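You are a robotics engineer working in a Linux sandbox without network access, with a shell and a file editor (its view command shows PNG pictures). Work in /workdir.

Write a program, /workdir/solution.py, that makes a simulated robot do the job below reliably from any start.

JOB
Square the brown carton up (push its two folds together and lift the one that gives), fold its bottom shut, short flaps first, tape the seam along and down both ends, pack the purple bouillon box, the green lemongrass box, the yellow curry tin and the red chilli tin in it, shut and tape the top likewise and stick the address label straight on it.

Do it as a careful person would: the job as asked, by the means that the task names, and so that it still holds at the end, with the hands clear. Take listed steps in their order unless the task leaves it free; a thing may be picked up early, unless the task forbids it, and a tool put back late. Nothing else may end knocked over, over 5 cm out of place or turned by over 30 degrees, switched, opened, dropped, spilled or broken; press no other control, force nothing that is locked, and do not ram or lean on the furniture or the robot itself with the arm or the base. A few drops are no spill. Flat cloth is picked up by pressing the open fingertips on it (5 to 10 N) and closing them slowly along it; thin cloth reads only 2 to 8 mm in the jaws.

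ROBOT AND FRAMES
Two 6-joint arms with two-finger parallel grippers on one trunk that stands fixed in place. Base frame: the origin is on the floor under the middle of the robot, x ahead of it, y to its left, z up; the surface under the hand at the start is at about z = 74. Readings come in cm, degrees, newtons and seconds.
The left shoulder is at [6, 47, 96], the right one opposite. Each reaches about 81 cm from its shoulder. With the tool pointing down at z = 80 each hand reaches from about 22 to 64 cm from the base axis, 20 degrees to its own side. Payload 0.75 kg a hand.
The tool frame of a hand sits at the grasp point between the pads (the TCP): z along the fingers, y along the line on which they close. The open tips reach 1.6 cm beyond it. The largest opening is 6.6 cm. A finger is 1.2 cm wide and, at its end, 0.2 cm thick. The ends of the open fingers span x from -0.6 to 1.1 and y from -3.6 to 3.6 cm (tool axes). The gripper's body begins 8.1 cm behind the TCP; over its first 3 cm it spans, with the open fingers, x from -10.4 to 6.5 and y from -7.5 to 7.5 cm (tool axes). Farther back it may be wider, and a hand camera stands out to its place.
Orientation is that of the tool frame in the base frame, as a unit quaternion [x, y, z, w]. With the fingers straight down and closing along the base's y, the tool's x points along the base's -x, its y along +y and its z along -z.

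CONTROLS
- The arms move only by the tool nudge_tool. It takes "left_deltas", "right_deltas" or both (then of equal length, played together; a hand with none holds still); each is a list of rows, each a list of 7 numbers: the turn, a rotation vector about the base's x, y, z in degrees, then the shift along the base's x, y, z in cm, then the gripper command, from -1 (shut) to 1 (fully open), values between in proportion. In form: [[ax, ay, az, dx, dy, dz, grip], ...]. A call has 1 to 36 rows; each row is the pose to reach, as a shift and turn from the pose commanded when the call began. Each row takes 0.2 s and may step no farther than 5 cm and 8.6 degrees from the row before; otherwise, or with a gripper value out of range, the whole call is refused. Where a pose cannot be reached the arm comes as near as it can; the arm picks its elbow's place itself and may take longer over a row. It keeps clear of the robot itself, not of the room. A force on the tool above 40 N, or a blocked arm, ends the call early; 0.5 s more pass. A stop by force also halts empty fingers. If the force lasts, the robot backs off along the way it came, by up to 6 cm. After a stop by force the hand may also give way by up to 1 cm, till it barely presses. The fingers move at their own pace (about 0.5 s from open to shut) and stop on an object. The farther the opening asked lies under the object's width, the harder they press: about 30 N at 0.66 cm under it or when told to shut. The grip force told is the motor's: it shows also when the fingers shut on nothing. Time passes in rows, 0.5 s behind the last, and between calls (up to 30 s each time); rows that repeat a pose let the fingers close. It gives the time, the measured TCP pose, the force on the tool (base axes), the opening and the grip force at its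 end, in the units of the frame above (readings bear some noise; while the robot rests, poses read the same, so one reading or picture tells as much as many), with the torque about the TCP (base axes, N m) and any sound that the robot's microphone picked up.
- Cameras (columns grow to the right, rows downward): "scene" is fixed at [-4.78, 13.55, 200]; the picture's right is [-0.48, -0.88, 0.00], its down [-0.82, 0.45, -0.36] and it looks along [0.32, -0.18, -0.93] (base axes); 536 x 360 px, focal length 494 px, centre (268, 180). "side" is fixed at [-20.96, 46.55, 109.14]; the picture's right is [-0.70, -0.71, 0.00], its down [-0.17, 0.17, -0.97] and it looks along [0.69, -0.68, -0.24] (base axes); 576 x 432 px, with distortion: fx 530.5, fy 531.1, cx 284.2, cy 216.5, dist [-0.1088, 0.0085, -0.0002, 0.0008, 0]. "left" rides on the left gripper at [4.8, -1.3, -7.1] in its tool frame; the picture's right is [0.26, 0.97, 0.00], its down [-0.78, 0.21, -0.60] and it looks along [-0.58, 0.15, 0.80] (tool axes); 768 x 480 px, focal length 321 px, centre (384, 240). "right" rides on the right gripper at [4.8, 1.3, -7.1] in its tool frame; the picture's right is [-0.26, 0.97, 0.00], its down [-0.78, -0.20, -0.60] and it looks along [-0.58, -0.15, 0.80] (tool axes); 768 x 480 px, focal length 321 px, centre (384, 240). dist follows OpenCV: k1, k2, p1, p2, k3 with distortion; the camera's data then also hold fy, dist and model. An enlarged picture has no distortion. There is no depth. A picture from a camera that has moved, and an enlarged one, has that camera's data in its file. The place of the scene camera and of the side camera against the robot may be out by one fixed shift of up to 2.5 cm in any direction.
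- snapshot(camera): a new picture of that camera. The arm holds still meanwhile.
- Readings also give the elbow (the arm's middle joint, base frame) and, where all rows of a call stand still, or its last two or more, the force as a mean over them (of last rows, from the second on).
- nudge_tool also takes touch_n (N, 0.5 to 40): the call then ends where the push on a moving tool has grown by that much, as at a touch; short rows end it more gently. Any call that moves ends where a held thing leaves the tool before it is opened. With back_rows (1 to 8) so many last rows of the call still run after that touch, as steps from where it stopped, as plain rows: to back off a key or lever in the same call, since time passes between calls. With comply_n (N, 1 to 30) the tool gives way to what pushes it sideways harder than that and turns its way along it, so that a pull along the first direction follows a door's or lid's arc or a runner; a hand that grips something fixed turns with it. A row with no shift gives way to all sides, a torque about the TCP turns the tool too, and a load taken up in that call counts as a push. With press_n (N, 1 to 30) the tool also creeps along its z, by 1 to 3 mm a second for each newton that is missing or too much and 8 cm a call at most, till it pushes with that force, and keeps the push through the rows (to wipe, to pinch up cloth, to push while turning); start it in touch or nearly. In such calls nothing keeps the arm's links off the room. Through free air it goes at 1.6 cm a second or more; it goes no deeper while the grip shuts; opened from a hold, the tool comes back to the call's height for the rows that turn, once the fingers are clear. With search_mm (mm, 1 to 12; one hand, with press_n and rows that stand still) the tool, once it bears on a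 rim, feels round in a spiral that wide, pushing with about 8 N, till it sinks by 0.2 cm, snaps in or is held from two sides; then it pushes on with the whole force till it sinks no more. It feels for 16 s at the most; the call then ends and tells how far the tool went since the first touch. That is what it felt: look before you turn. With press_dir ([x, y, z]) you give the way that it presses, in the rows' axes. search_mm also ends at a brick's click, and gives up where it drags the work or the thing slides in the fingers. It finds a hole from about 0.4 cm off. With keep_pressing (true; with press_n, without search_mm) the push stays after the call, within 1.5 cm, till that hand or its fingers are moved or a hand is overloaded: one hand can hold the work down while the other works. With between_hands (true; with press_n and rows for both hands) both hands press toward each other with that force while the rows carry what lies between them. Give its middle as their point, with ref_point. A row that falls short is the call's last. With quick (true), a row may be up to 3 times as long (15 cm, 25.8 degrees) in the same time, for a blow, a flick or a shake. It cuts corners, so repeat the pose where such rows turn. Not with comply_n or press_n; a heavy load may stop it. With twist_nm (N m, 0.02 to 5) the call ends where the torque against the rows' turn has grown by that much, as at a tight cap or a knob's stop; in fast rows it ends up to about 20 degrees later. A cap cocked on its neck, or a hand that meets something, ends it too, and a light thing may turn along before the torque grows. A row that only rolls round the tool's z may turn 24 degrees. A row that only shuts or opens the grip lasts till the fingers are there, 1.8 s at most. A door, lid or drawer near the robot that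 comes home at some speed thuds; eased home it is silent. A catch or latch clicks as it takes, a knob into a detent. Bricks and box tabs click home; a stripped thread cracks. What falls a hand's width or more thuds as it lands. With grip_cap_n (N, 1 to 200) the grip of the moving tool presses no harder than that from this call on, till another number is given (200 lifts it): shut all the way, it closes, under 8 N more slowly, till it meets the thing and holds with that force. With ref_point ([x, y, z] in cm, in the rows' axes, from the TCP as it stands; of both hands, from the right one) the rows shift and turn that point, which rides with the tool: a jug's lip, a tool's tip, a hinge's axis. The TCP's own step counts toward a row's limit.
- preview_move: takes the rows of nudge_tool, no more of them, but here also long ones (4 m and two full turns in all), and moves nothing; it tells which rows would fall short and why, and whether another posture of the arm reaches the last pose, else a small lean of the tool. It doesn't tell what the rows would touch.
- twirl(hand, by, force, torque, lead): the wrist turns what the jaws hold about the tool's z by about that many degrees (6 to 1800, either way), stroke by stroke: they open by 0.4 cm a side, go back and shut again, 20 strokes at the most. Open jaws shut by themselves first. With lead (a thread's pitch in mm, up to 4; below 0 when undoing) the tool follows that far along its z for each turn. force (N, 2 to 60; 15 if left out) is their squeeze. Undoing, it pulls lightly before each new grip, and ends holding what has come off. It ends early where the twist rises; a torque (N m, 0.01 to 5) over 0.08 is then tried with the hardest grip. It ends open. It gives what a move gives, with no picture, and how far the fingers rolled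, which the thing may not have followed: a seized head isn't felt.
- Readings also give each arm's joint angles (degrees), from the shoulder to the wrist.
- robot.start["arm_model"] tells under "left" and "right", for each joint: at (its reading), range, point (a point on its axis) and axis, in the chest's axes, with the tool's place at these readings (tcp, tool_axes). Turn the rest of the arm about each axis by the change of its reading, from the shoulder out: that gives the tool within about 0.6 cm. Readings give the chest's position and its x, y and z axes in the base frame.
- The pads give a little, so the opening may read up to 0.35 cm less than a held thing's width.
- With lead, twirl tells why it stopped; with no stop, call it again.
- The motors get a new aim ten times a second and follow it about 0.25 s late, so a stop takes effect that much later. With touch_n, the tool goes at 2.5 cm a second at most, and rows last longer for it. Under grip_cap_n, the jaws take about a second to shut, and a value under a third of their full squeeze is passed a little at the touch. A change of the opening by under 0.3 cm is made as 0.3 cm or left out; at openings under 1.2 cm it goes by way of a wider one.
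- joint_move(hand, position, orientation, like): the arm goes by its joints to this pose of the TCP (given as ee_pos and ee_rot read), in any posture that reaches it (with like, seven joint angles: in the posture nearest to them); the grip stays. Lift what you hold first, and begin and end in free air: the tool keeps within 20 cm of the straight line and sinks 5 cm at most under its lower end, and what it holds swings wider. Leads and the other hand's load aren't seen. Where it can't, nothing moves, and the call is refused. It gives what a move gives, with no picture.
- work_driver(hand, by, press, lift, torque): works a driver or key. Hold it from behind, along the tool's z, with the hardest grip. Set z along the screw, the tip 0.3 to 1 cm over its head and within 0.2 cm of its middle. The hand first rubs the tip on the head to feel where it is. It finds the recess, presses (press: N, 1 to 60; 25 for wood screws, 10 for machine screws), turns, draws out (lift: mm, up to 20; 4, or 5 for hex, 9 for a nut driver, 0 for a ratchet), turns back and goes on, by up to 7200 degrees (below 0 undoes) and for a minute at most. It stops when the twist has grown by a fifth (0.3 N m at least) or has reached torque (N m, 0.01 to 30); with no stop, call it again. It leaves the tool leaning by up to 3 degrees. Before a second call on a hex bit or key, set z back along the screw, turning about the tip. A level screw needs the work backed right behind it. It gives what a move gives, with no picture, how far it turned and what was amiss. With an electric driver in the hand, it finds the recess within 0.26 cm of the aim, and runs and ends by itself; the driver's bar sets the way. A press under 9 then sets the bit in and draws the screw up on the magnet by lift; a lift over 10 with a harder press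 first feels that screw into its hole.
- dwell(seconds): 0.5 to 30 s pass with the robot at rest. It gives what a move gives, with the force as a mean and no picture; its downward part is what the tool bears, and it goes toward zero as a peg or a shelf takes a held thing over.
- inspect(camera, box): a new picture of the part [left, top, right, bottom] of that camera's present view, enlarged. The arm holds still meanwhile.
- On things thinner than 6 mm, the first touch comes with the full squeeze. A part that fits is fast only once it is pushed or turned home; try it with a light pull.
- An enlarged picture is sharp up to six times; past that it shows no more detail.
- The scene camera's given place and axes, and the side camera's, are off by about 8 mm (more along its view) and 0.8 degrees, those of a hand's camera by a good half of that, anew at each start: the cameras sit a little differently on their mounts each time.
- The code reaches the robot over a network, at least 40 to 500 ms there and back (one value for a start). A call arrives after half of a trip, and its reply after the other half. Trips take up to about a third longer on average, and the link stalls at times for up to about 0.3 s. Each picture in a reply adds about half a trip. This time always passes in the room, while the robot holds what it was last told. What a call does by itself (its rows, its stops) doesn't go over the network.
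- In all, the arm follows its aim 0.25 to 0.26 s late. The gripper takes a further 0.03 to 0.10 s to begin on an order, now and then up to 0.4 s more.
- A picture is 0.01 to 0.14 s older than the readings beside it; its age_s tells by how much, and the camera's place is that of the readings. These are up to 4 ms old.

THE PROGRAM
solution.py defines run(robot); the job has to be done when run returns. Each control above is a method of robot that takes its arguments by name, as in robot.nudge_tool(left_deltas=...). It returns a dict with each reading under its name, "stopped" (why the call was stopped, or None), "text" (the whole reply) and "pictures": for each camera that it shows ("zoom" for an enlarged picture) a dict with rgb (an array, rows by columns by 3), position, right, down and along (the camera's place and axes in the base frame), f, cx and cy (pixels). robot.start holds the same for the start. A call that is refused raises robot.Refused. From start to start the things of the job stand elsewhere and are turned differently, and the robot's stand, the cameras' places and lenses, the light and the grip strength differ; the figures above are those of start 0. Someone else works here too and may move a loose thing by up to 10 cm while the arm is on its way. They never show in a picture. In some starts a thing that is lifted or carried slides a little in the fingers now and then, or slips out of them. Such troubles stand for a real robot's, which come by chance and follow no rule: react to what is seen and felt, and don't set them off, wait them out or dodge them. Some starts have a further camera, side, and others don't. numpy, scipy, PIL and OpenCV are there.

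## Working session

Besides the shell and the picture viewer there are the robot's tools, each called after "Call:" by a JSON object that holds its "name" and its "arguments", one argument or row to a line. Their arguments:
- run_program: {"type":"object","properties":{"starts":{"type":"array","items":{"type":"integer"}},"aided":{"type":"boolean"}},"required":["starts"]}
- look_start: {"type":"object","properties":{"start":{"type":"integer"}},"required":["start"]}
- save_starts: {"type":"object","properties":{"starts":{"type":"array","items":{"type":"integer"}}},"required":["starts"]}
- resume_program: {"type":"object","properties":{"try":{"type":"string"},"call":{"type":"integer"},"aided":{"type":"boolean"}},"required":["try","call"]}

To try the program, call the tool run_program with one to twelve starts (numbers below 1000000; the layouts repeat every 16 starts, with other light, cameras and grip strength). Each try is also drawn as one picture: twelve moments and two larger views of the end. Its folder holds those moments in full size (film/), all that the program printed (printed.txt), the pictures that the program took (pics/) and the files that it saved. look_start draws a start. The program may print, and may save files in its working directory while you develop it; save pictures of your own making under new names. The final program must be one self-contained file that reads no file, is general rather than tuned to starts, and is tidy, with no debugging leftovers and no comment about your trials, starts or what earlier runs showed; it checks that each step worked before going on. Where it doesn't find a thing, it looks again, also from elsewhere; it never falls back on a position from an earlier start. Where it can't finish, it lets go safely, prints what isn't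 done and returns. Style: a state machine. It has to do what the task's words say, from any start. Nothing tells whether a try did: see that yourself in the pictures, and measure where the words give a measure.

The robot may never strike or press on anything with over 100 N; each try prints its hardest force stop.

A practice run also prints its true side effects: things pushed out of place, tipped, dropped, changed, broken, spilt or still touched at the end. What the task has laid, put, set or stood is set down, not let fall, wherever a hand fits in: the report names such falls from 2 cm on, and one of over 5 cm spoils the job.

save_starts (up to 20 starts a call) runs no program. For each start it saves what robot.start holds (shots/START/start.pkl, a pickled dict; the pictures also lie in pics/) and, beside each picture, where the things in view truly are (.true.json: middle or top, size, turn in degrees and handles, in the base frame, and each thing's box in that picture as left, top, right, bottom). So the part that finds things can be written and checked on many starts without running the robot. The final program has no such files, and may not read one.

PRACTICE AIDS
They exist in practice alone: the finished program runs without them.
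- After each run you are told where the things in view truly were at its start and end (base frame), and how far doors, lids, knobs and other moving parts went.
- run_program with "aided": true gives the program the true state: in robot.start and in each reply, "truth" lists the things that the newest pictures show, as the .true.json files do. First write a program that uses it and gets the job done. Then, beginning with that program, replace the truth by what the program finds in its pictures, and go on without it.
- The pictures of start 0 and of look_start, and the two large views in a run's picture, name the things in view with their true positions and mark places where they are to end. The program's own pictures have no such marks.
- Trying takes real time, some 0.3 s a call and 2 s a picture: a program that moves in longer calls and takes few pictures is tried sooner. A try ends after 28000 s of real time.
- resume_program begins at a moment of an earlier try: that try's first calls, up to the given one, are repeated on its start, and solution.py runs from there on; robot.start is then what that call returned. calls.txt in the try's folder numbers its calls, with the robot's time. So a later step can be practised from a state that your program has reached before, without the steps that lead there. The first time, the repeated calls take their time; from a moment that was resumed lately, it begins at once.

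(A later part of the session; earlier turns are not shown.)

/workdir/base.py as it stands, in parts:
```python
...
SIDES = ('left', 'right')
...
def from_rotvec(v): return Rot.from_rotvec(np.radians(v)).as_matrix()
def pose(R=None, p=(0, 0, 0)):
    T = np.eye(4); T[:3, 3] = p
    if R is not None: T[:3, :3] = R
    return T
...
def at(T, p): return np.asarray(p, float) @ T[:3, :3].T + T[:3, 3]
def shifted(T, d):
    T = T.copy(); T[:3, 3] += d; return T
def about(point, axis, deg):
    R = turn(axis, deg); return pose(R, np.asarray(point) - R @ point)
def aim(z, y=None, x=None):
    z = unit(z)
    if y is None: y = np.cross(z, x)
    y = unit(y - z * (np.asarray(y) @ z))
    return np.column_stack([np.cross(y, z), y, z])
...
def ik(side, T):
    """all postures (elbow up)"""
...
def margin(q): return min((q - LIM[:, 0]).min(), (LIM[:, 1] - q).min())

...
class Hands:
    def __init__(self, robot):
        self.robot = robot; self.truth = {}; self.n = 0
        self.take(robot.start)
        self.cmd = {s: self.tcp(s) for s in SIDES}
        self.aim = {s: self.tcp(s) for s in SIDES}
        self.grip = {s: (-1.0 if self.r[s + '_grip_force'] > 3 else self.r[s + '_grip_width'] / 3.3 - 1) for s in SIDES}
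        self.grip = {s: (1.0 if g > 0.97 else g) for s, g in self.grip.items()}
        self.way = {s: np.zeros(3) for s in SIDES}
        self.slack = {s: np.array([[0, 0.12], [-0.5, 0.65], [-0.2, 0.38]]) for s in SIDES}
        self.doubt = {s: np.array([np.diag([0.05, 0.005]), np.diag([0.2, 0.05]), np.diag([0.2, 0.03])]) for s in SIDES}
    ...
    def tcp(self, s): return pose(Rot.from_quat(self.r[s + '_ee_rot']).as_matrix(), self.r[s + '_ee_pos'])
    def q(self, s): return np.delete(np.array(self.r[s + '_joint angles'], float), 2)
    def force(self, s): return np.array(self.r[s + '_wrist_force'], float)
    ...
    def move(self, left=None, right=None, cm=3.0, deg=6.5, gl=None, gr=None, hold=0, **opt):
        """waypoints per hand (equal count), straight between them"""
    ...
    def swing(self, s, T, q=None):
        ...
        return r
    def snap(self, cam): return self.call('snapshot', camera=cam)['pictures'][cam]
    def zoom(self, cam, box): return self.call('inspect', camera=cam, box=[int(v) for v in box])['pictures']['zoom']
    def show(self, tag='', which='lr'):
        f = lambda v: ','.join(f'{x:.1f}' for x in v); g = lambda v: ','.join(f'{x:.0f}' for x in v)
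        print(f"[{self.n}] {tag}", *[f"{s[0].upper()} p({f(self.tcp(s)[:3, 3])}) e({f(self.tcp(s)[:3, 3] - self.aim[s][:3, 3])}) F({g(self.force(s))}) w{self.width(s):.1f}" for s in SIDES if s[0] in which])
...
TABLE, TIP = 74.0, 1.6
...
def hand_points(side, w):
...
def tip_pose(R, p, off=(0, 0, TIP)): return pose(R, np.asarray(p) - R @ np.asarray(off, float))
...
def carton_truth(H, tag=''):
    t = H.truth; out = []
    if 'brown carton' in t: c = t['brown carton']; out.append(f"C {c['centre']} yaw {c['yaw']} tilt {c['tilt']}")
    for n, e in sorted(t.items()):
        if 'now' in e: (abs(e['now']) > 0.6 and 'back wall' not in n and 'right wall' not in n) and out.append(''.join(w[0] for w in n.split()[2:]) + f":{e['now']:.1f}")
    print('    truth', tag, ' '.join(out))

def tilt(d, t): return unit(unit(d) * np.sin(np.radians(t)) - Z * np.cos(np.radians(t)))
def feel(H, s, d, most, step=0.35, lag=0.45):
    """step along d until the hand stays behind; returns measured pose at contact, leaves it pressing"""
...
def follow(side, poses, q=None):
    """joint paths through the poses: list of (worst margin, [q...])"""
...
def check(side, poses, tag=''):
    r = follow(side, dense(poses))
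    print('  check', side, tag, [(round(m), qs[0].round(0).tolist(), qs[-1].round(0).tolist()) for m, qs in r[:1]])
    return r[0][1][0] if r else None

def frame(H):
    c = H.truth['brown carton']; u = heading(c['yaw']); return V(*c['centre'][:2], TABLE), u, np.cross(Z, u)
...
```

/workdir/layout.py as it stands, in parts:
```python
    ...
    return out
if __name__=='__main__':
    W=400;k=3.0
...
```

View /workdir/tmp/top.png

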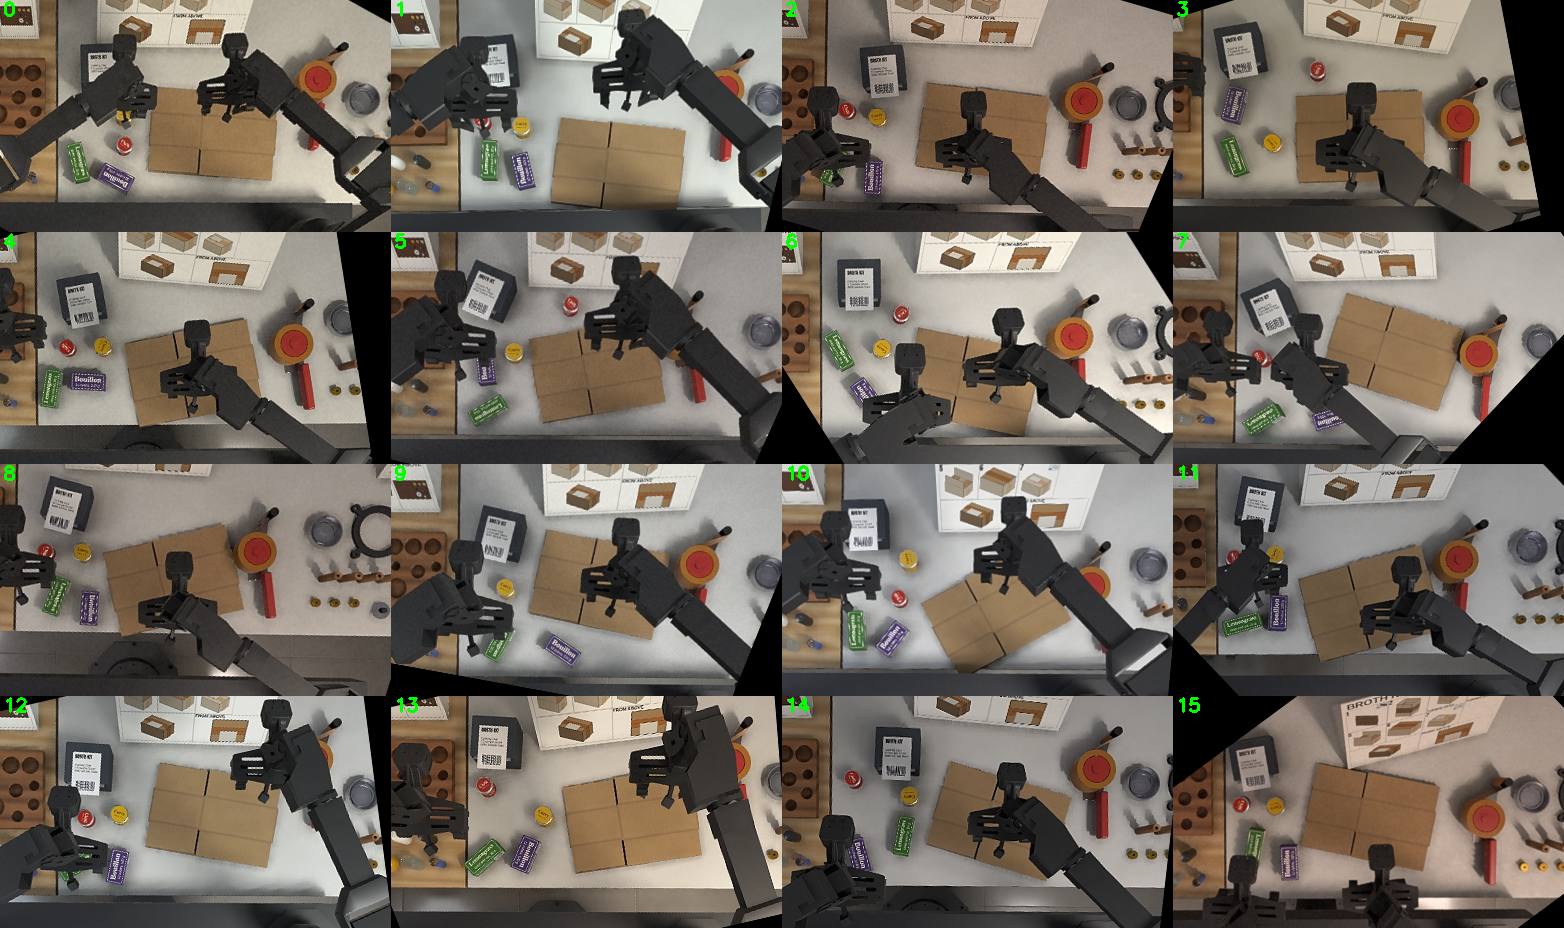

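```bash
cd /workdir && cat >> base.py <<'EOF'

def settle(H, n=2, tol=0.12, axes=None, gain=0.8, **want):
    """correct the aim until the measured place is the wanted one (under load)"""
    for k in range(n):
        e = {s: (T[:3, 3] - H.tcp(s)[:3, 3]) for s, T in want.items()}
        if axes is not None: e = {s: d * axes for s, d in e.items()}
        if max(np.linalg.norm(d) for d in e.values()) < tol: break
        H.move(**{s: shifted(H.aim[s], gain * d) for s, d in e.items()}, hold=1, free=False)
def wall_angle(H):
    t = H.truth
    if 'brown carton left wall' in t: return t['brown carton left wall']['now']
    if 'brown carton back wall' in t: return 180 - t['brown carton back wall']['now']
EOF
cat > solution.py <<'EOF'
import sys; sys.path.insert(0,'/workdir')
from base import *
def run(robot):
    H=Hands(robot)
    o,u,v=frame(H)
    RL=aim(tilt(u,40),x=-u); RR=aim(tilt(v,56),x=u)
    s=np.sign(-RR[2,1]); off=(0,3.5*s,TIP)
    Lp=o-2*u-1*v; Rp=o+14*u-14.0*v
    q=check('right',[tip_pose(RR,Rp+Z*8,off),tip_pose(RR,Rp-Z,off),tip_pose(RR,Rp+4*v,off)])
    check('left',[tip_pose(RL,Lp+Z*12),tip_pose(RL,Lp-Z)])
    H.swing('right',tip_pose(RR,Rp+Z*12,off),q); H.swing('left',tip_pose(RL,Lp+Z*14))
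    H.move(left=tip_pose(RL,Lp+Z*8),right=tip_pose(RR,Rp+Z*6,off))
    H.move(left=tip_pose(RL,Lp+Z*3),right=tip_pose(RR,Rp+Z*1.0,off),hold=1)
    TR=feel(H,'right',-Z,3); H.show('touch')
    T=shifted(TR,Z*0.25); H.move(right=[shifted(TR,Z*0.8),T],hold=1,free=False); settle(H,right=T); H.show('hover')
    T=shifted(T,v*3.2); H.move(right=T,cm=0.5,hold=1,free=False); H.show('in'); carton_truth(H); H.snap('right')
    TL=feel(H,'left',-Z,4); H.move(left=shifted(TL,-Z*0.6),free=False); H.show('hold'); carton_truth(H)
    H.move(right=shifted(T,v*0.2+Z*1.1),cm=0.4,hold=1,free=False); H.show('up'); carton_truth(H); H.snap('right')
    H.move(right=shifted(T,v*1.4+Z*0.8),cm=0.4,hold=1,free=False); H.show('deep'); carton_truth(H); H.snap('right')
    H.move(left=shifted(TL,Z*3),right=shifted(T,v*1.4-Z*0.5),cm=1.0,hold=1,free=False); H.show('pin'); carton_truth(H); H.snap('right')
    c=H.truth['brown carton']; print(c)
    o,u,v=frame(H)
    RL=aim(tilt(u,30),x=-u); offL=(-0.55,0,TIP)
    hinge=o+11*u-2*v
    def left(th,push): return tip_pose(RL,hinge-u*(22*np.cos(np.radians(th))-push)+Z*(22*np.sin(np.radians(th))-0.4),offL)
    H.move(left=[shifted(left(2,-1.8),Z*5),shifted(left(2,-1.8),Z*1.0)],hold=1); TL=feel(H,'left',-Z,3); dz=TL[2,3]-left(2,0)[2,3]+0.3; print('dz',dz)
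    H.move(left=[shifted(left(2,-1.8),Z*(dz+0.5)),shifted(left(2,-1.8),Z*dz),shifted(left(2,1.2),Z*dz)],cm=0.5,hold=1,free=False); H.show('push'); carton_truth(H)
    for ths in ((4,6,8),(12,16),(20,24),(28,32)):
        H.move(left=[shifted(left(t,1.2),Z*dz) for t in ths],cm=0.7,hold=1,free=False); H.show(ths[-1]); carton_truth(H)
    H.snap('side'); H.snap('right')
    H.move(left=[shifted(left(t,p),Z*dz) for t,p in ((22,1),(14,0.5),(12,-2))],cm=1.5,hold=1,free=False); H.show('back'); carton_truth(H)
    H.move(right=[shifted(T,v*1.4+Z*1.0),shifted(T,-v*3+Z*1.5)],cm=0.7,hold=2,free=False); carton_truth(H)
EOF
```

```text
(no output)
```

Call:
{"name": "run_program", "arguments": {
  "starts": [12],
  "aided": true
}}

```text
start 12: the program crashed; ended at 3 s after 2 calls; force stops 0; side effects: none; picture: runs/033_start12/film.png
truly, at the start (base frame, cm): brown carton middle [44.7, -16.9, 74.2], turned -100.0 degrees; purple bouillon box middle [27.9, 3.5, 75.6], turned -11.0 degrees; brown carton inside top [40.3, -16.2, 81.8], turned -100.0 degrees; green lemongrass box middle [28.2, 14.9, 75.7], turned -58.0 degrees; yellow curry tin middle [42.8, 3.0, 75.9], turned -108.0 degrees; red chilli tin middle [41.8, 12.6, 75.8], turned 168.0 degrees; address label middle [52.9, 11.5, 81.5], turned -93.0 degrees; brown carton back wall middle [42.2, -31.7, 75.1], turned to 178.0 degrees (shut 90.0, open 0.0); brown carton back top flap middle [50.9, -33.2, 75.1], turned to 0.0 degrees (shut 90.0, open 0.0); brown carton back bottom flap middle [33.4, -30.2, 75.1], turned to 0.0 degrees (shut 90.0, open 0.0); brown carton right bottom flap middle [33.2, -33.8, 74.4], turned to -0.0 degrees (shut 90.0, open 0.0); brown carton front top flap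 middle [53.4, -18.4, 74.2], turned to 0.0 degrees (shut 90.0, open 0.0); brown carton left wall middle [45.2, -13.5, 74.8], turned to 2.0 degrees (shut 90.0, open 0.0); brown carton front bottom flap middle [35.9, -15.5, 74.2], turned to 0.0 degrees (shut 90.0, open 0.0); brown carton left top flap middle [53.6, -14.9, 74.8], turned to 0.0 degrees (shut 90.0, open 0.0); brown carton left bottom flap middle [36.9, -12.1, 74.8], turned to 0.0 degrees (shut 90.0, open 0.0)
truly, at the end (base frame, cm): brown carton middle [44.7, -16.9, 74.2], turned -100.0 degrees; purple bouillon box middle [27.9, 3.5, 75.6], turned -11.0 degrees; brown carton inside top [40.3, -16.2, 81.8], turned -100.0 degrees; green lemongrass box middle [28.2, 14.9, 75.7], turned -58.0 degrees; yellow curry tin middle [42.8, 3.0, 75.9], turned -108.0 degrees; red chilli tin middle [41.8, 12.6, 75.8], turned 168.0 degrees; address label middle [52.9, 11.5, 81.5], turned -93.0 degrees; brown carton back bottom flap middle [33.4, -30.2, 75.1], turned to 0.0 degrees (shut 90.0, open 0.0); brown carton right bottom flap middle [33.2, -33.8, 74.4], turned to -0.0 degrees (shut 90.0, open 0.0); brown carton back wall middle [42.2, -31.7, 75.1], turned to 178.0 degrees (shut 90.0, open 0.0); brown carton front bottom flap middle [35.9, -15.5, 74.2], turned to 0.0 degrees (shut 90.0, open 0.0); brown carton left bottom flap middle [36.9, -12.1, 74.8], turned to 0.0 degrees (shut 90.0, open 0.0); brown carton back top flap middle [50.9, -33.2, 75.1], turned to 0.0 degrees (shut 90.0, open 0.0); brown carton left wall middle [45.2, -13.5, 74.8], turned to 2.0 degrees (shut 90.0, open 0.0); brown carton front top flap middle [53.4, -18.4, 74.2], turned to 0.0 degrees (shut 90.0, open 0.0); brown carton left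 top flap middle [53.6, -14.9, 74.8], turned to 0.0 degrees (shut 90.0, open 0.0)
truly, parts that move: brown carton back wall turns from 90 (shut) to 0 (open) degrees: 178 at the start, 178 to 178 on the way, 178 at the end; brown carton back top flap turns from 90 (shut) to 0 (open) degrees: 0 at the start, 0 to 0 on the way, 0 at the end; brown carton back bottom flap turns from 90 (shut) to 0 (open) degrees: 0 at the start, 0 to 0 on the way, 0 at the end; brown carton right bottom flap turns from 90 (shut) to 0 (open) degrees: -0 at the start, -0 to -0 on the way, -0 at the end; brown carton front top flap turns from 90 (shut) to 0 (open) degrees: 0 at the start, 0 to 0 on the way, 0 at the end; brown carton left wall turns from 90 (shut) to 0 (open) degrees: 2 at the start, 2 to 2 on the way, 2 at the end; brown carton front bottom flap turns from 90 (shut) to 0 (open) degrees: 0 at the start, 0 to 0 on the way, 0 at the end; brown carton left top flap turns from 90 (shut) to 0 (open) degrees: 0 at the start, 0 to 0 on the way, 0 at the end
  check right  [(30, [73.0, 9.0, 148.0, -82.0, 56.0, 62.0], [63.0, 30.0, 144.0, -103.0, 54.0, 83.0])]
  check left  []
Traceback (most recent call last):
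  File "solution.py", line 11, in run
    H.swing('right',tip_pose(RR,Rp+Z*12,off),q); H.swing('left',tip_pose(RL,Lp+Z*14))
                                                 ~~~~~~~^^^^^^^^^^^^^^^^^^^^^^^^^^^^^
  File "/workdir/base.py", line 154, in swing
    r = self.call('joint_move', hand=s, position=[float(v) for v in T[:3, 3]], orientation=[float(v) for v in Rot.from_matrix(T[:3, :3]).as_quat()], **k)
  File "/workdir/base.py", line 94, in call
    return self.take(getattr(self.robot, name)(**k))
                     ~~~~~~~~~~~~~~~~~~~~~~~~~^^^^^
Refused: it found no way there; nothing moved
```

```bash
cd /workdir && cat > dry.py <<'EOF'
"""kinematic dry run: python3 dry.py START [file]"""
import sys, pickle, json, glob, runpy, numpy as np
sys.path.insert(0,'/workdir')
from base import *
class Refused(Exception): pass
class Mock:
    Refused=Refused
    def __init__(s,n):
        s.start=pickle.load(open(f'/workdir/shots/{n}/start.pkl','rb'))
        T={}
        for f in glob.glob(f'/workdir/shots/{n}/pics/*.true.json'):
            for t in json.load(open(f))['things']: T[t['name']]=t
        s.start['truth']=list(T.values()); s.r=dict(s.start); s.n=0
        s.cmd={h:pose(Rot.from_quat(s.r[h+'_ee_rot']).as_matrix(),s.r[h+'_ee_pos']) for h in SIDES}
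        s.q={h:np.delete(np.array(s.r[h+'_joint angles'],float),2) for h in SIDES}
    def put(s,h,T,g=None):
        s.cmd[h]=T; low=at(T,hand_points(h,s.r[h+'_grip_width']))[:,2].min(); T=shifted(T,Z*max(0,74-low))
        s.r[h+'_ee_pos']=T[:3,3].tolist(); s.r[h+'_ee_rot']=Rot.from_matrix(T[:3,:3]).as_quat().tolist(); s.r[h+'_joint angles']=np.insert(s.q[h],2,0).tolist()
        if g is not None: s.r[h+'_grip_width']=3.3*(g+1)
    def reply(s): s.n+=1; return dict(s.r,stopped=None,text='')
    def nudge_tool(s,**k):
        for h in SIDES:
            rows=k.get(h+'_deltas')
            if not rows: continue
            C=s.cmd[h]; worst=99
            for r in rows:
                T=pose(from_rotvec(r[:3])@C[:3,:3],C[:3,3]+r[3:6]); f=follow(h,[T],s.q[h])
                if not f: worst=-999
                else: worst=min(worst,f[0][0]); s.q[h]=f[0][1][0]
                P=at(T,hand_points(h,6.6))
                if ((P[:,0]<18)&(P[:,2]<84)).any(): worst=min(worst,-555)
            if worst<2: print('  DRY call',s.n+1,h,'margin',round(worst),s.q[h].round(0),T[:3,3])
            s.put(h,T,rows[-1][6])
        return s.reply()
    def joint_move(s,hand,position,orientation,like=None):
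        T=pose(Rot.from_quat(orientation).as_matrix(),position); c=[q for q in ik(hand,T) if margin(q)>0]
        if not c: print('  DRY call',s.n+1,hand,'swing impossible',position)
        else: s.q[hand]=min(c,key=lambda q:np.abs(q-(np.delete(like,2) if like else s.q[hand])).sum())
        s.put(hand,T); return s.reply()
    def snapshot(s,camera): return dict(s.reply(),pictures={camera:s.start['pictures'].get(camera)})
    def inspect(s,camera,box): return dict(s.reply(),pictures={'zoom':s.start['pictures'].get(camera)})
    def dwell(s,**k): return s.reply()
if __name__=='__main__':
    import builtins; p=print
    builtins.print=lambda *a,**k: p(*a,**k) if a and ('DRY' in str(a[0]) or 'check' in str(a[0])) else None
    runpy.run_path(sys.argv[2] if len(sys.argv)>2 else 'solution.py')['run'](Mock(int(sys.argv[1]))); p('dry ok')
EOF
sed -i 's/RL=aim(tilt(u,40),x=-u); RR/RL=aim(tilt(heading(-65),42),x=-u); RR/; s/Lp=o-2\*u-1\*v/Lp=o-6*u-1*v/; s/Lp+Z\*14/Lp+Z*11/' solution.py && python3 dry.py 12
```

```text
  check right  [(30, [73.0, 9.0, 148.0, -82.0, 56.0, 62.0], [63.0, 30.0, 144.0, -103.0, 54.0, 83.0])]
  check left  [(7, [54.0, 50.0, 58.0, 14.0, 32.0, -64.0], [54.0, 63.0, 57.0, 23.0, 20.0, -73.0])]
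  DRY call 3 right margin -555 [ 73.  15. 148. -85.  56.  68.] [ 29.06 -28.52  83.7 ]
  DRY call 4 right margin -555 [ 73.  28. 145. -93.  55.  82.] [ 29.26 -27.88  78.87]
  DRY call 5 right margin -555 [ 73.  29. 146. -94.  55.  83.] [ 29.13 -28.27  78.46]
  DRY call 6 right margin -555 [ 73.  29. 145. -94.  56.  84.] [ 29.13 -28.27  78.11]
  DRY call 7 right margin -555 [ 73.  30. 145. -95.  56.  85.] [ 29.13 -28.27  77.76]
  DRY call 8 right margin -555 [ 73.  31. 145. -95.  56.  86.] [ 29.13 -28.27  77.41]
  DRY call 9 right margin -555 [ 73.  32. 145. -96.  56.  87.] [ 29.13 -28.27  77.05]
  DRY call 10 right margin -555 [ 73.  30. 145. -94.  56.  84.] [ 29.16 -28.17  78.06]
  DRY call 11 right margin -555 [  65.   30.  144. -101.   55.   83.] [ 32.37 -28.79  78.07]
  DRY call 36 left margin -999 [ 48.  69.  20.  24.  73. -55.] [44.03 -9.23 88.45]
  DRY call 39 left margin -999 [ 44.  57.  50.  29.  57. -68.] [45.34 -3.12 81.06]
  DRY call 40 right margin -555 [ 72.  24. 146. -93.  55.  80.] [ 29.36 -28.05  80.08]
dry ok
```

```bash
cd /workdir && python3 - <<'EOF'
s=open('solution.py').read()
s=s.replace("Lp=o-6*u-1*v","Lp=o-0*u-1*v")
s=s.replace("def left(th,push): return tip_pose(RL,","def left(th,push): return tip_pose(aim(tilt(u,30+th*0.5),x=-u),")
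open('solution.py','w').write(s)
EOF
python3 dry.py 8
```

```text
  check right  [(36, [64.0, 14.0, 140.0, -109.0, 42.0, 59.0], [58.0, 33.0, 132.0, -127.0, 46.0, 75.0])]
  check left  [(20, [51.0, 34.0, 88.0, 29.0, 20.0, -53.0], [51.0, 50.0, 87.0, 77.0, 10.0, -103.0])]
dry ok
```

Call:
{"name": "run_program", "arguments": {
  "starts": [8],
  "aided": true
}}

```text
start 8: the program ran to its end; ended at 50 s after 36 calls; force stops 0; side effects: kit carton right bottom is still touched; picture: runs/034_start8/film.png
truly, at the start (base frame, cm): brown carton middle [43.1, -2.4, 74.2], turned -76.0 degrees; purple bouillon box middle [36.5, 14.4, 75.6], turned 177.0 degrees; brown carton inside top [38.8, -3.4, 81.8], turned -76.0 degrees; green lemongrass box middle [39.8, 23.9, 75.7], turned 159.0 degrees; yellow curry tin middle [52.4, 16.5, 75.9], turned -108.0 degrees; red chilli tin middle [52.5, 27.1, 75.8], turned 156.0 degrees; address label middle [62.8, 21.5, 81.5], turned -105.0 degrees; brown carton left bottom flap middle [34.1, -1.0, 74.8], turned to 0.0 degrees (shut 90.0, open 0.0); brown carton front bottom flap middle [34.5, -4.5, 74.2], turned to 0.0 degrees (shut 90.0, open 0.0); brown carton left wall middle [42.3, 1.0, 74.8], turned to 2.0 degrees (shut 90.0, open 0.0); brown carton back bottom flap middle [38.0, -19.0, 75.1], turned to 0.0 degrees (shut 90.0, open 0.0); brown carton back wall middle [46.6, -17.0, 75.1], turned to 178.0 degrees (shut 90.0, open 0.0); brown carton right bottom flap middle [39.2, -22.4, 74.4], turned to -0.0 degrees (shut 90.0, open 0.0); brown carton left top flap middle [50.6, 3.0, 74.8], turned to 0.0 degrees (shut 90.0, open 0.0); brown carton front top flap middle [51.8, -0.3, 74.2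], turned to 0.0 degrees (shut 90.0, open 0.0); brown carton right wall middle [47.5, -20.4, 74.4], turned to 2.0 degrees (shut 90.0, open 0.0)
truly, at the end (base frame, cm): brown carton middle [39.7, -3.4, 75.2], turned -73.0 degrees; purple bouillon box middle [35.5, 15.0, 75.6], turned 172.0 degrees; brown carton inside top [35.9, -4.9, 83.1], turned -73.0 degrees; green lemongrass box middle [39.8, 23.9, 75.7], turned 159.0 degrees; yellow curry tin middle [52.4, 16.5, 75.9], turned -108.0 degrees; red chilli tin middle [52.5, 27.1, 75.8], turned 156.0 degrees; address label middle [62.8, 21.5, 81.5], turned -105.0 degrees; brown carton back bottom flap middle [35.8, -20.4, 76.2], turned to -0.5 degrees (shut 90.0, open 0.0); brown carton right bottom flap middle [37.2, -23.6, 75.3], turned to 0.9 degrees (shut 90.0, open 0.0); brown carton left wall middle [38.7, 0.0, 76.1], turned to 2.9 degrees (shut 90.0, open 0.0); brown carton back wall middle [44.3, -17.7, 75.7], turned to 177.1 degrees (shut 90.0, open 0.0); brown carton left top flap middle [46.8, 2.5, 75.6], turned to 0.0 degrees (shut 90.0, open 0.0); brown carton front bottom flap middle [31.3, -6.0, 75.7], turned to 0.5 degrees (shut 90.0, open 0.0); brown carton left bottom flap middle [30.6, -2.6, 76.5], turned to -0.1 degrees (shut 90.0, open 0.0); brown carton front top flap middle [48.2, -0.7, 74.8], turned to 0.4 degrees (shut 90.0, open 0.0); brown carton back top flap middle [52.7, -15.0, 75.3], turned to 0.0 degrees (shut 90.0, open 0.0)
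truly, parts that move: brown carton left bottom flap turns from 90 (shut) to 0 (open) degrees: 0 at the start, -0.1 to 0 on the way, -0.1 at the end; brown carton front bottom flap turns from 90 (shut) to 0 (open) degrees: 0 at the start, 0 to 0.9 on the way, 0.5 at the end; brown carton left wall turns from 90 (shut) to 0 (open) degrees: 2 at the start, 2 to 21.9 on the way, 2.9 at the end; brown carton back bottom flap turns from 90 (shut) to 0 (open) degrees: 0 at the start, -4.5 to 2 on the way, -0.5 at the end; brown carton back wall turns from 90 (shut) to 0 (open) degrees: 178 at the start, 158.1 to 178 on the way, 177.1 at the end; brown carton right bottom flap turns from 90 (shut) to 0 (open) degrees: -0 at the start, -0.6 to 0.9 on the way, 0.9 at the end; brown carton left top flap turns from 90 (shut) to 0 (open) degrees: 0 at the start, 0 to 0 on the way, 0 at the end; brown carton front top flap turns from 90 (shut) to 0 (open) degrees: 0 at the start, 0 to 0.4 on the way, 0.4 at the end
eft  [(20, [51.0, 34.0, 88.0, 29.0, 20.0, -53.0], [51.0, 50.0, 87.0, 77.0, 10.0, -103.0])]
[7] touch L p(41.7,-1.6,78.0) e(0.0,0.0,-0.2) F(-2,1,4) w6.6 R p(33.4,-19.1,78.2) e(-0.2,0.1,0.4) F(-8,-8,20) w6.5
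[9] hover L p(41.7,-1.6,78.0) e(0.0,0.0,-0.2) F(-1,2,3) w6.6 R p(33.4,-19.1,78.5) e(-0.0,-0.0,0.0) F(-0,-0,-7) w6.6
[10] in L p(41.7,-1.6,78.0) e(0.0,0.0,-0.2) F(-1,2,3) w6.6 R p(36.4,-18.5,78.3) e(-0.1,-0.1,-0.1) F(-2,-2,3) w6.6
    truth  C [43.4, -2.3, 74.2] yaw -75.0 tilt 0 lw:2.0
[16] hold L p(41.8,-1.8,77.3) e(0.0,-0.1,0.6) F(-5,7,11) w6.6 R p(36.4,-18.4,78.3) e(-0.1,-0.1,-0.1) F(-3,-3,2) w6.6
    truth  C [43.5, -2.5, 74.2] yaw -75.0 tilt 0 lw:2.0
[17] up L p(41.8,-1.8,77.3) e(0.1,-0.1,0.6) F(-5,5,10) w6.6 R p(36.4,-18.4,79.3) e(-0.2,-0.2,-0.2) F(2,4,-9) w6.6
    truth  C [43.5, -2.6, 74.2] yaw -75.0 tilt 0 bbf:-4.5 lw:2.0
[19] deep L p(42.1,-1.7,77.3) e(0.4,0.0,0.6) F(-3,4,8) w6.6 R p(37.6,-18.3,79.0) e(-0.3,-0.3,-0.2) F(-3,-4,3) w6.6
    truth  C [43.8, -2.3, 74.2] yaw -73.0 tilt 0 bbf:-3.4 lw:2.0
[21] pin L p(41.7,-1.3,79.6) e(0.0,0.4,-0.7) F(5,-6,-8) w6.6 R p(37.9,-17.9,78.4) e(0.1,0.1,0.5) F(-4,-6,16) w6.5
    truth  C [44.0, -1.8, 74.6] yaw -72.0 tilt 2 bbf:-1.3 lw:2.0
{'name': 'brown carton', 'centre': [44.0, -1.8, 74.6], 'size': [22.0, 10.1, 0.4], 'yaw': -72.0, 'tilt': 2, 'foot_top_z': [74.0, 75.1]}
dz 0.6540143326221284
[28] push L p(38.6,8.7,75.9) e(-0.1,0.5,-0.2) F(-7,10,4) w6.6 R p(38.1,-17.9,78.5) e(0.3,0.1,0.5) F(-3,-4,12) w6.5
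    truth  C [44.3, -1.8, 74.6] yaw -72.0 tilt 2 bbf:-1.3 lw:2.2
[29] 8 L p(38.6,8.5,77.7) e(-0.1,0.5,-0.6) F(5,-3,-7) w6.6 R p(38.1,-17.9,78.5) e(0.3,0.1,0.5) F(-4,-4,13) w6.5
    truth  C [44.3, -1.9, 75.6] yaw -73.0 tilt 7 bbf:-1.3 lw:7.4
[30] 16 L p(38.8,8.0,80.5) e(-0.1,0.6,-0.7) F(4,-3,-6) w6.6 R p(38.1,-17.9,78.4) e(0.3,0.0,0.5) F(-2,-3,12) w6.5
    truth  C [44.5, -2.2, 77.0] yaw -73.0 tilt 15 bbf:-1.3 lw:15.1
[31] 24 L p(39.2,7.3,82.8) e(-0.0,0.8,-1.2) F(0,2,-8) w6.6 R p(38.2,-18.0,78.5) e(0.4,0.0,0.6) F(-1,-3,11) w6.5
    truth  C [44.7, -2.6, 78.3] yaw -73.0 tilt 22 bbf:1.4 lw:21.7
[32] 32 L p(40.1,7.1,84.2) e(0.4,1.9,-2.4) F(2,6,-13) w6.5 R p(38.5,-18.1,78.9) e(0.7,-0.1,1.0) F(-4,-7,20) w6.6
    truth  C [45.5, -2.9, 79.3] yaw -74.0 tilt 24 bbf:2.0 fbf:0.8 lw:21.9
[35] back L p(37.4,10.8,79.6) e(-0.4,-0.0,-0.2) F(5,-4,-5) w6.6 R p(38.3,-18.0,78.4) e(0.5,-0.0,0.5) F(-2,-2,10) w6.5
    truth  C [44.7, -2.0, 74.6] yaw -73.0 tilt 2 lw:2.1
    truth  C [39.7, -3.4, 75.2] yaw -73.0 tilt 4 lw:2.9 rbf:0.9
```

```bash
cd /workdir
cat > solution.py <<'EOF'
import sys; sys.path.insert(0,'/workdir')
from base import *
def sind(a): return np.sin(np.radians(a))
def cosd(a): return np.cos(np.radians(a))
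def crack(H):
    o,u,v=frame(H)
    RL=aim(tilt(u,30),x=u); RR=aim(tilt(v,56),x=u)
    s=np.sign(-RR[2,1]); off=(0,3.5*s,TIP)
    Lp=o+2*u-1*v; Rp=o+19*u-14.0*v
    q=check('right',[tip_pose(RR,Rp+Z*8,off),tip_pose(RR,Rp-Z,off),tip_pose(RR,Rp+4*v,off)])
    ql=check('left',[tip_pose(RL,Lp+Z*11),tip_pose(RL,Lp-Z),tip_pose(RL,o-13*u)])
    H.swing('right',tip_pose(RR,Rp+Z*12,off),q); H.swing('left',tip_pose(RL,Lp+Z*11),ql)
    H.move(left=tip_pose(RL,Lp+Z*7),right=tip_pose(RR,Rp+Z*6,off))
    H.move(left=tip_pose(RL,Lp+Z*3),right=tip_pose(RR,Rp+Z*1.0,off),hold=1)
    TR=feel(H,'right',-Z,3); H.show('touch')
    T=shifted(TR,Z*0.4); H.move(right=[shifted(TR,Z*0.9),T],hold=1,free=False); settle(H,right=T)
    T=shifted(T,v*3.2); H.move(right=T,cm=0.5,hold=1,free=False); H.show('in'); carton_truth(H)
    TL=feel(H,'left',-Z,4); H.move(left=shifted(TL,-Z*0.6),free=False)
    H.move(right=[shifted(T,v*0.2+Z*1.0),shifted(T,v*1.6+Z*0.8)],cm=0.4,hold=1,free=False); H.show('deep'); carton_truth(H)
    pin=shifted(T,v*1.6-Z*0.7)
    H.move(left=shifted(TL,Z*3),right=pin,cm=1.0,hold=1,free=False); H.show('pin'); carton_truth(H)
    o,u,v=frame(H)
    offL=(0.55,0,TIP); hinge=o+11*u-2*v
    def left(th,push): return tip_pose(aim(tilt(u,26+th*0.55),x=u),hinge-u*(22*cosd(th)-push)+Z*(22*sind(th)-0.4),offL)
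    H.move(left=[shifted(left(2,-1.8),Z*5),shifted(left(2,-1.8),Z*1.0)],hold=1); TL=feel(H,'left',-Z,3); dz=TL[2,3]-left(2,0)[2,3]+0.3
    H.move(left=[shifted(left(2,-1.8),Z*(dz+0.5)),shifted(left(2,-1.8),Z*dz),shifted(left(2,1.4),Z*dz)],cm=0.5,hold=1,free=False); H.show('push'); carton_truth(H)
    tip=at(pin,off)
    def right(roll): return about(tip,RR[:,2],roll)@pin
    sg=np.sign((at(right(10),(0,-3.3*s,TIP))-at(pin,(0,-3.3*s,TIP)))@u)
    for ths,roll in (((5,10,15,20),0),((25,30),15),((35,40),28),((45,50),33)):
        H.move(left=[shifted(left(t,1.4),Z*dz) for t in ths],right=right(sg*roll),cm=0.7,hold=1,free=False); H.show(ths[-1]); carton_truth(H)
    H.snap('side')
    H.move(left=[shifted(left(t,p),Z*dz) for t,p in ((40,1),(30,0.5),(22,0))],right=right(sg*15),cm=1.5,hold=1,free=False); H.show('back'); carton_truth(H)
    H.move(right=[shifted(right(0),Z*1.3),shifted(right(0),-v*4+Z*1.5)],cm=0.7,hold=1,free=False); carton_truth(H)
    H.move(left=[shifted(left(t,p),Z*dz) for t,p in ((12,-0.5),(3,-1))],cm=1.0,hold=2,free=False); carton_truth(H)
    H.move(right=shifted(H.aim['right'],Z*12-v*2))
def push_folds(H):
    o,u,v=frame(H); th0=wall_angle(H) or 20
    hinge=o+11*u+Z*0.35
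    def folds(th):
        lean=np.degrees(np.arctan2(15*sind(th),22+15*cosd(th)))*np.clip((th-th0-5)/40,0,1)
        return hinge+22*(-u*cosd(lean)+Z*sind(lean)), hinge+15*(u*cosd(th-lean)+Z*sind(th-lean))
    def hands(th,push):
        a,b=folds(th); tl=26+22*np.clip((th-30)/90,0,1); tr=26
        a=a+u*push; b=b-u*push
        out=[]
        for p,d,t in ((a,u,tl),(b,-u,tr)):
            deep=min(2.0,max(0,p[2]-TABLE-0.9))
            out.append(tip_pose(aim(tilt(d,t),x=d),p+tilt(d,t-18)*deep-d*0.2,(0.55,0,TIP)))
        return out
    L0,R0=hands(th0,-1.5)
    q=check('right',[shifted(R0,Z*8),R0]+[hands(t,0)[1] for t in (40,70,100,128)])
    H.swing('right',shifted(R0,Z*9),q)
    H.move(left=[shifted(L0,Z*2),L0],right=[shifted(R0,Z*4),R0],cm=1.5,hold=1)
    L,R=hands(th0,0.3); H.move(left=L,right=R,cm=0.5,hold=1,free=False); H.show('folds'); carton_truth(H)
    last=th0
    for th in (45,70,95,112):
        w=[hands(t,0.8) for t in np.linspace(last,th,5)[1:]]; last=th
        H.move(left=[a for a,b in w],right=[b for a,b in w],cm=0.7,hold=1,free=False); H.show(th); carton_truth(H)
    H.snap('side')
    w=[hands(t,0) for t in (100,90,80)]
    H.move(left=[a for a,b in w],right=[b for a,b in w],cm=0.7,hold=1,free=False); H.show('eased'); carton_truth(H)
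    H.move(left=shifted(H.aim['left'],-u*8-Z*6),right=shifted(H.aim['right'],u*2+Z*2),cm=1,hold=2,free=False); carton_truth(H)
def run(robot):
    H=Hands(robot)
    crack(H); push_folds(H)
EOF
python3 dry.py 8
```

```text
  check right  [(31, [56.0, 10.0, 147.0, -122.0, 41.0, 66.0], [50.0, 31.0, 139.0, -139.0, 48.0, 82.0])]
  check left  [(14, [50.0, 44.0, 66.0, 18.0, 45.0, 145.0], [40.0, 37.0, 106.0, 55.0, 21.0, 95.0])]
  check right  [(28, [10.0, 33.0, 89.0, 29.0, 63.0, 71.0], [29.0, 32.0, 82.0, 29.0, 63.0, 92.0])]
dry ok
```

Call:
{"name": "run_program", "arguments": {
  "starts": [8],
  "aided": true
}}

```text
start 8: the program ran to its end; ended at 78 s after 41 calls; force stops 3, the hardest at 46 N; side effects: none; picture: runs/035_start8/film.png
truly, at the start (base frame, cm): brown carton middle [43.1, -2.4, 74.2], turned -76.0 degrees; purple bouillon box middle [36.5, 14.4, 75.6], turned 177.0 degrees; brown carton inside top [38.8, -3.4, 81.8], turned -76.0 degrees; green lemongrass box middle [39.8, 23.9, 75.7], turned 159.0 degrees; yellow curry tin middle [52.4, 16.5, 75.9], turned -108.0 degrees; red chilli tin middle [52.5, 27.1, 75.8], turned 156.0 degrees; address label middle [62.8, 21.5, 81.5], turned -105.0 degrees; brown carton left bottom flap middle [34.1, -1.0, 74.8], turned to 0.0 degrees (shut 90.0, open 0.0); brown carton front bottom flap middle [34.5, -4.5, 74.2], turned to 0.0 degrees (shut 90.0, open 0.0); brown carton left wall middle [42.3, 1.0, 74.8], turned to 2.0 degrees (shut 90.0, open 0.0); brown carton back bottom flap middle [38.0, -19.0, 75.1], turned to 0.0 degrees (shut 90.0, open 0.0); brown carton back wall middle [46.6, -17.0, 75.1], turned to 178.0 degrees (shut 90.0, open 0.0); brown carton right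 bottom flap middle [39.2, -22.4, 74.4], turned to -0.0 degrees (shut 90.0, open 0.0); brown carton left top flap middle [50.6, 3.0, 74.8], turned to 0.0 degrees (shut 90.0, open 0.0); brown carton front top flap middle [51.8, -0.3, 74.2], turned to 0.0 degrees (shut 90.0, open 0.0); brown carton right wall middle [47.5, -20.4, 74.4], turned to 2.0 degrees (shut 90.0, open 0.0)
truly, at the end (base frame, cm): brown carton middle [44.3, -1.6, 74.2], turned -71.0 degrees; purple bouillon box middle [36.7, 16.7, 75.6], turned 180.0 degrees; brown carton inside top [40.1, -3.0, 81.8], turned -71.0 degrees; green lemongrass box middle [39.8, 23.9, 75.7], turned 159.0 degrees; yellow curry tin middle [52.4, 16.5, 75.9], turned -108.0 degrees; red chilli tin middle [52.5, 27.1, 75.8], turned 156.0 degrees; address label middle [62.8, 21.5, 81.5], turned -105.0 degrees; red tape gun middle [50.6, -32.6, 76.9], turned 4.0 degrees; brown carton left wall middle [43.2, 1.7, 74.8], turned to 2.0 degrees (shut 90.0, open 0.0); brown carton back wall middle [49.1, -15.8, 75.1], turned to 178.0 degrees (shut 90.0, open 0.0); brown carton left top flap middle [51.2, 4.5, 74.8], turned to 0.0 degrees (shut 90.0, open 0.0); brown carton right bottom flap middle [42.2, -21.8, 74.4], turned to -0.1 degrees (shut 90.0, open 0.0); brown carton left bottom flap middle [35.1, -1.0, 74.8], turned to 0.0 degrees (shut 90.0, open 0.0); brown carton back top flap middle [57.5, -12.9, 75.1], turned to 0.0 degrees (shut 90.0, open 0.0); brown carton back bottom flap middle [40.7, -18.6, 75.2], turned to -1.3 degrees (shut 90.0, open 0.0); brown carton front top flap middle [52.7, 1.3, 74.2], turned to 0.1 degrees (shut 90.0, open 0.0)
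truly, parts that move: brown carton left bottom flap turns from 90 (shut) to 0 (open) degrees: 0 at the start, 0 to 0 on the way, 0 at the end; brown carton front bottom flap turns from 90 (shut) to 0 (open) degrees: 0 at the start, 0 to 0 on the way, -0 at the end; brown carton left wall turns from 90 (shut) to 0 (open) degrees: 2 at the start, 2 to 2 on the way, 2 at the end; brown carton back bottom flap turns from 90 (shut) to 0 (open) degrees: 0 at the start, -3.8 to 0 on the way, -1.3 at the end; brown carton back wall turns from 90 (shut) to 0 (open) degrees: 178 at the start, 178 to 178 on the way, 178 at the end; brown carton right bottom flap turns from 90 (shut) to 0 (open) degrees: -0 at the start, -2.6 to -0 on the way, -0.1 at the end; brown carton left top flap turns from 90 (shut) to 0 (open) degrees: 0 at the start, 0 to 0 on the way, 0 at the end; brown carton front top flap turns from 90 (shut) to 0 (open) degrees: 0 at the start, 0 to 0.1 on the way, 0.1 at the end
23.7,78.5) e(0.5,0.2,0.7) F(2,0,11) w6.4
    truth  C [44.4, -1.9, 74.6] yaw -72.0 tilt 2 bbf:-2.1 lw:2.0 rbf:-1.4
[25] 40 L p(40.0,3.6,89.9) e(0.3,0.5,-0.4) F(-0,-0,-5) w6.6 R p(40.1,-24.5,78.5) e(0.6,0.1,0.9) F(2,0,13) w6.4
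    truth  C [44.4, -1.9, 74.7] yaw -72.0 tilt 2 bbf:-2.9 lw:2.0 rbf:-2.6
[26] 50 L p(41.0,1.1,92.8) e(0.4,0.5,-0.0) F(-3,4,3) w6.6 R p(39.9,-24.8,78.2) e(0.4,0.1,0.7) F(-2,-2,17) w6.4
    truth  C [44.4, -1.9, 74.5] yaw -72.0 tilt 1 bbf:-2.2 lw:2.0
[28] back L p(38.3,8.1,84.7) e(0.1,0.4,0.0) F(2,-1,2) w6.6 R p(39.8,-23.7,78.3) e(0.3,0.1,0.5) F(-2,-2,1) w6.5
    truth  C [44.4, -1.9, 74.5] yaw -72.0 tilt 1 bbf:-1.3 lw:2.0
    truth  C [44.5, -1.9, 74.2] yaw -72.0 tilt 0 bbf:-1.3 lw:2.0
    truth  C [44.5, -1.9, 74.2] yaw -72.0 tilt 0 bbf:-1.3 lw:2.0
  check right  [(21, [10.0, 40.0, 75.0, 27.0, 70.0, 72.0], [28.0, 37.0, 72.0, 28.0, 69.0, 90.0])]
  ! 33 stopped in row 7 (right hand): the force on the tool passed its limit at 45 N (the readings are from after the stop); the commanded pose is now the measured one []
  ! 34 stopped in row 10 (right hand): the force on the tool passed its limit at 44 N (the readings are from after the stop); the commanded pose is now the measured one []
[34] folds L p(41.5,10.1,77.2) e(0.0,0.0,0.0) F(3,-3,-1) w6.6 R p(54.2,-28.5,81.0) e(0.0,0.0,0.0) F(-2,1,2) w6.6
    truth  C [44.4, -1.8, 74.2] yaw -72.0 tilt 0 lw:2.0
  ! 35 stopped in row 9 (right hand): the force on the tool passed its limit at 46 N (the readings are from after the stop); the commanded pose is now the measured one []
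[35] 45 L p(41.4,9.5,77.0) e(0.0,0.0,0.0) F(2,-2,0) w6.6 R p(54.5,-28.1,81.1) e(0.0,0.0,0.0) F(-1,-0,4) w6.6
    truth  C [44.3, -1.6, 74.2] yaw -71.0 tilt 0 lw:2.0
[36] 70 L p(42.5,6.8,84.0) e(0.6,0.4,0.4) F(4,-4,-4) w6.6 R p(51.7,-23.2,83.6) e(0.3,-0.0,-0.1) F(1,1,-5) w6.6
    truth  C [44.3, -1.6, 74.2] yaw -71.0 tilt 0 bbf:-1.3 lw:2.0
[37] 95 L p(43.0,5.0,86.7) e(0.7,0.4,0.5) F(1,-1,-4) w6.6 R p(50.7,-20.0,86.3) e(0.3,-0.0,-0.2) F(2,1,-5) w6.6
    truth  C [44.3, -1.6, 74.2] yaw -71.0 tilt 0 bbf:-1.3 lw:2.0
[38] 112 L p(43.4,3.9,88.1) e(0.6,0.3,0.5) F(2,-2,-3) w6.6 R p(49.7,-17.3,87.6) e(0.3,-0.2,-0.2) F(2,-0,-5) w6.6
    truth  C [44.3, -1.6, 74.2] yaw -71.0 tilt 0 bbf:-1.3 lw:2.0
[40] eased L p(42.6,6.7,85.8) e(0.8,0.3,1.1) F(-0,0,2) w6.6 R p(51.6,-22.9,85.4) e(0.3,-0.1,0.5) F(1,-0,2) w6.6
    truth  C [44.3, -1.6, 74.2] yaw -71.0 tilt 0 bbf:-1.3 lw:2.0
    truth  C [44.3, -1.6, 74.2] yaw -71.0 tilt 0 bbf:-1.3 lw:2.0
```

```bash
cd /workdir && sed -n 3,19p runs/035_start8/printed.txt; ls runs/035_start8/pics | sed -n 1,80p | grep png | tr '\n' ' '
```

```text
[6] touch L p(42.4,-3.5,78.1) e(-0.1,0.3,-0.3) F(2,-2,2) w6.6 R p(34.7,-24.1,78.2) e(-0.1,-0.0,0.1) F(-7,-7,14) w6.5
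[8] in L p(42.3,-3.5,78.0) e(-0.1,0.3,-0.4) F(1,-1,2) w6.6 R p(37.8,-23.5,78.5) e(0.0,-0.2,-0.1) F(-3,-2,3) w6.6
    truth  C [43.2, -2.4, 74.2] yaw -74.0 tilt 0 lw:2.0
[16] deep L p(42.8,-3.6,76.6) e(0.4,0.2,0.5) F(-1,5,8) w6.6 R p(39.2,-23.4,79.0) e(-0.1,-0.4,-0.4) F(-4,-4,2) w6.6
    truth  C [43.6, -2.4, 74.2] yaw -72.0 tilt 0 bbf:-3.8 lw:2.0
[17] pin L p(42.2,-3.3,78.6) e(-0.2,0.5,-1.1) F(3,-4,-6) w6.6 R p(39.7,-23.0,78.4) e(0.3,-0.1,0.5) F(-5,-5,17) w6.5
    truth  C [43.6, -1.9, 74.6] yaw -71.0 tilt 2 bbf:-1.6 lw:2.0
[22] push L p(38.5,8.1,77.5) e(0.3,0.4,0.1) F(-5,5,2) w6.6 R p(39.8,-22.9,78.5) e(0.5,0.0,0.6) F(-5,-4,14) w6.5
    truth  C [43.7, -1.8, 74.6] yaw -70.0 tilt 2 bbf:-1.6 lw:2.0
[23] 20 L p(38.8,7.1,83.6) e(0.2,0.5,-0.3) F(6,-5,-4) w6.6 R p(39.8,-22.9,78.4) e(0.5,0.0,0.5) F(-4,-4,15) w6.5
    truth  C [43.7, -1.8, 74.6] yaw -70.0 tilt 2 bbf:-1.5 lw:2.0
[24] 30 L p(39.3,5.8,86.9) e(0.3,0.7,-0.4) F(0,-2,-3) w6.6 R p(40.0,-23.7,78.5) e(0.5,0.2,0.7) F(2,0,11) w6.4
    truth  C [44.4, -1.9, 74.6] yaw -72.0 tilt 2 bbf:-2.1 lw:2.0 rbf:-1.4
[25] 40 L p(40.0,3.6,89.9) e(0.3,0.5,-0.4) F(-0,-0,-5) w6.6 R p(40.1,-24.5,78.5) e(0.6,0.1,0.9) F(2,0,13) w6.4
    truth  C [44.4, -1.9, 74.7] yaw -72.0 tilt 2 bbf:-2.9 lw:2.0 rbf:-2.6
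[26] 50 L p(41.0,1.1,92.8) e(0.4,0.5,-0.0) F(-3,4,3) w6.6 R p(39.9,-24.8,78.2) e(0.4,0.1,0.7) F(-2,-2,17) w6.4
    truth  C [44.4, -1.9, 74.5] yaw -72.0 tilt 1 bbf:-2.2 lw:2.0
000_left.png 000_right.png 000_scene.png 000_side.png 034_side.png 051_side.png 
```

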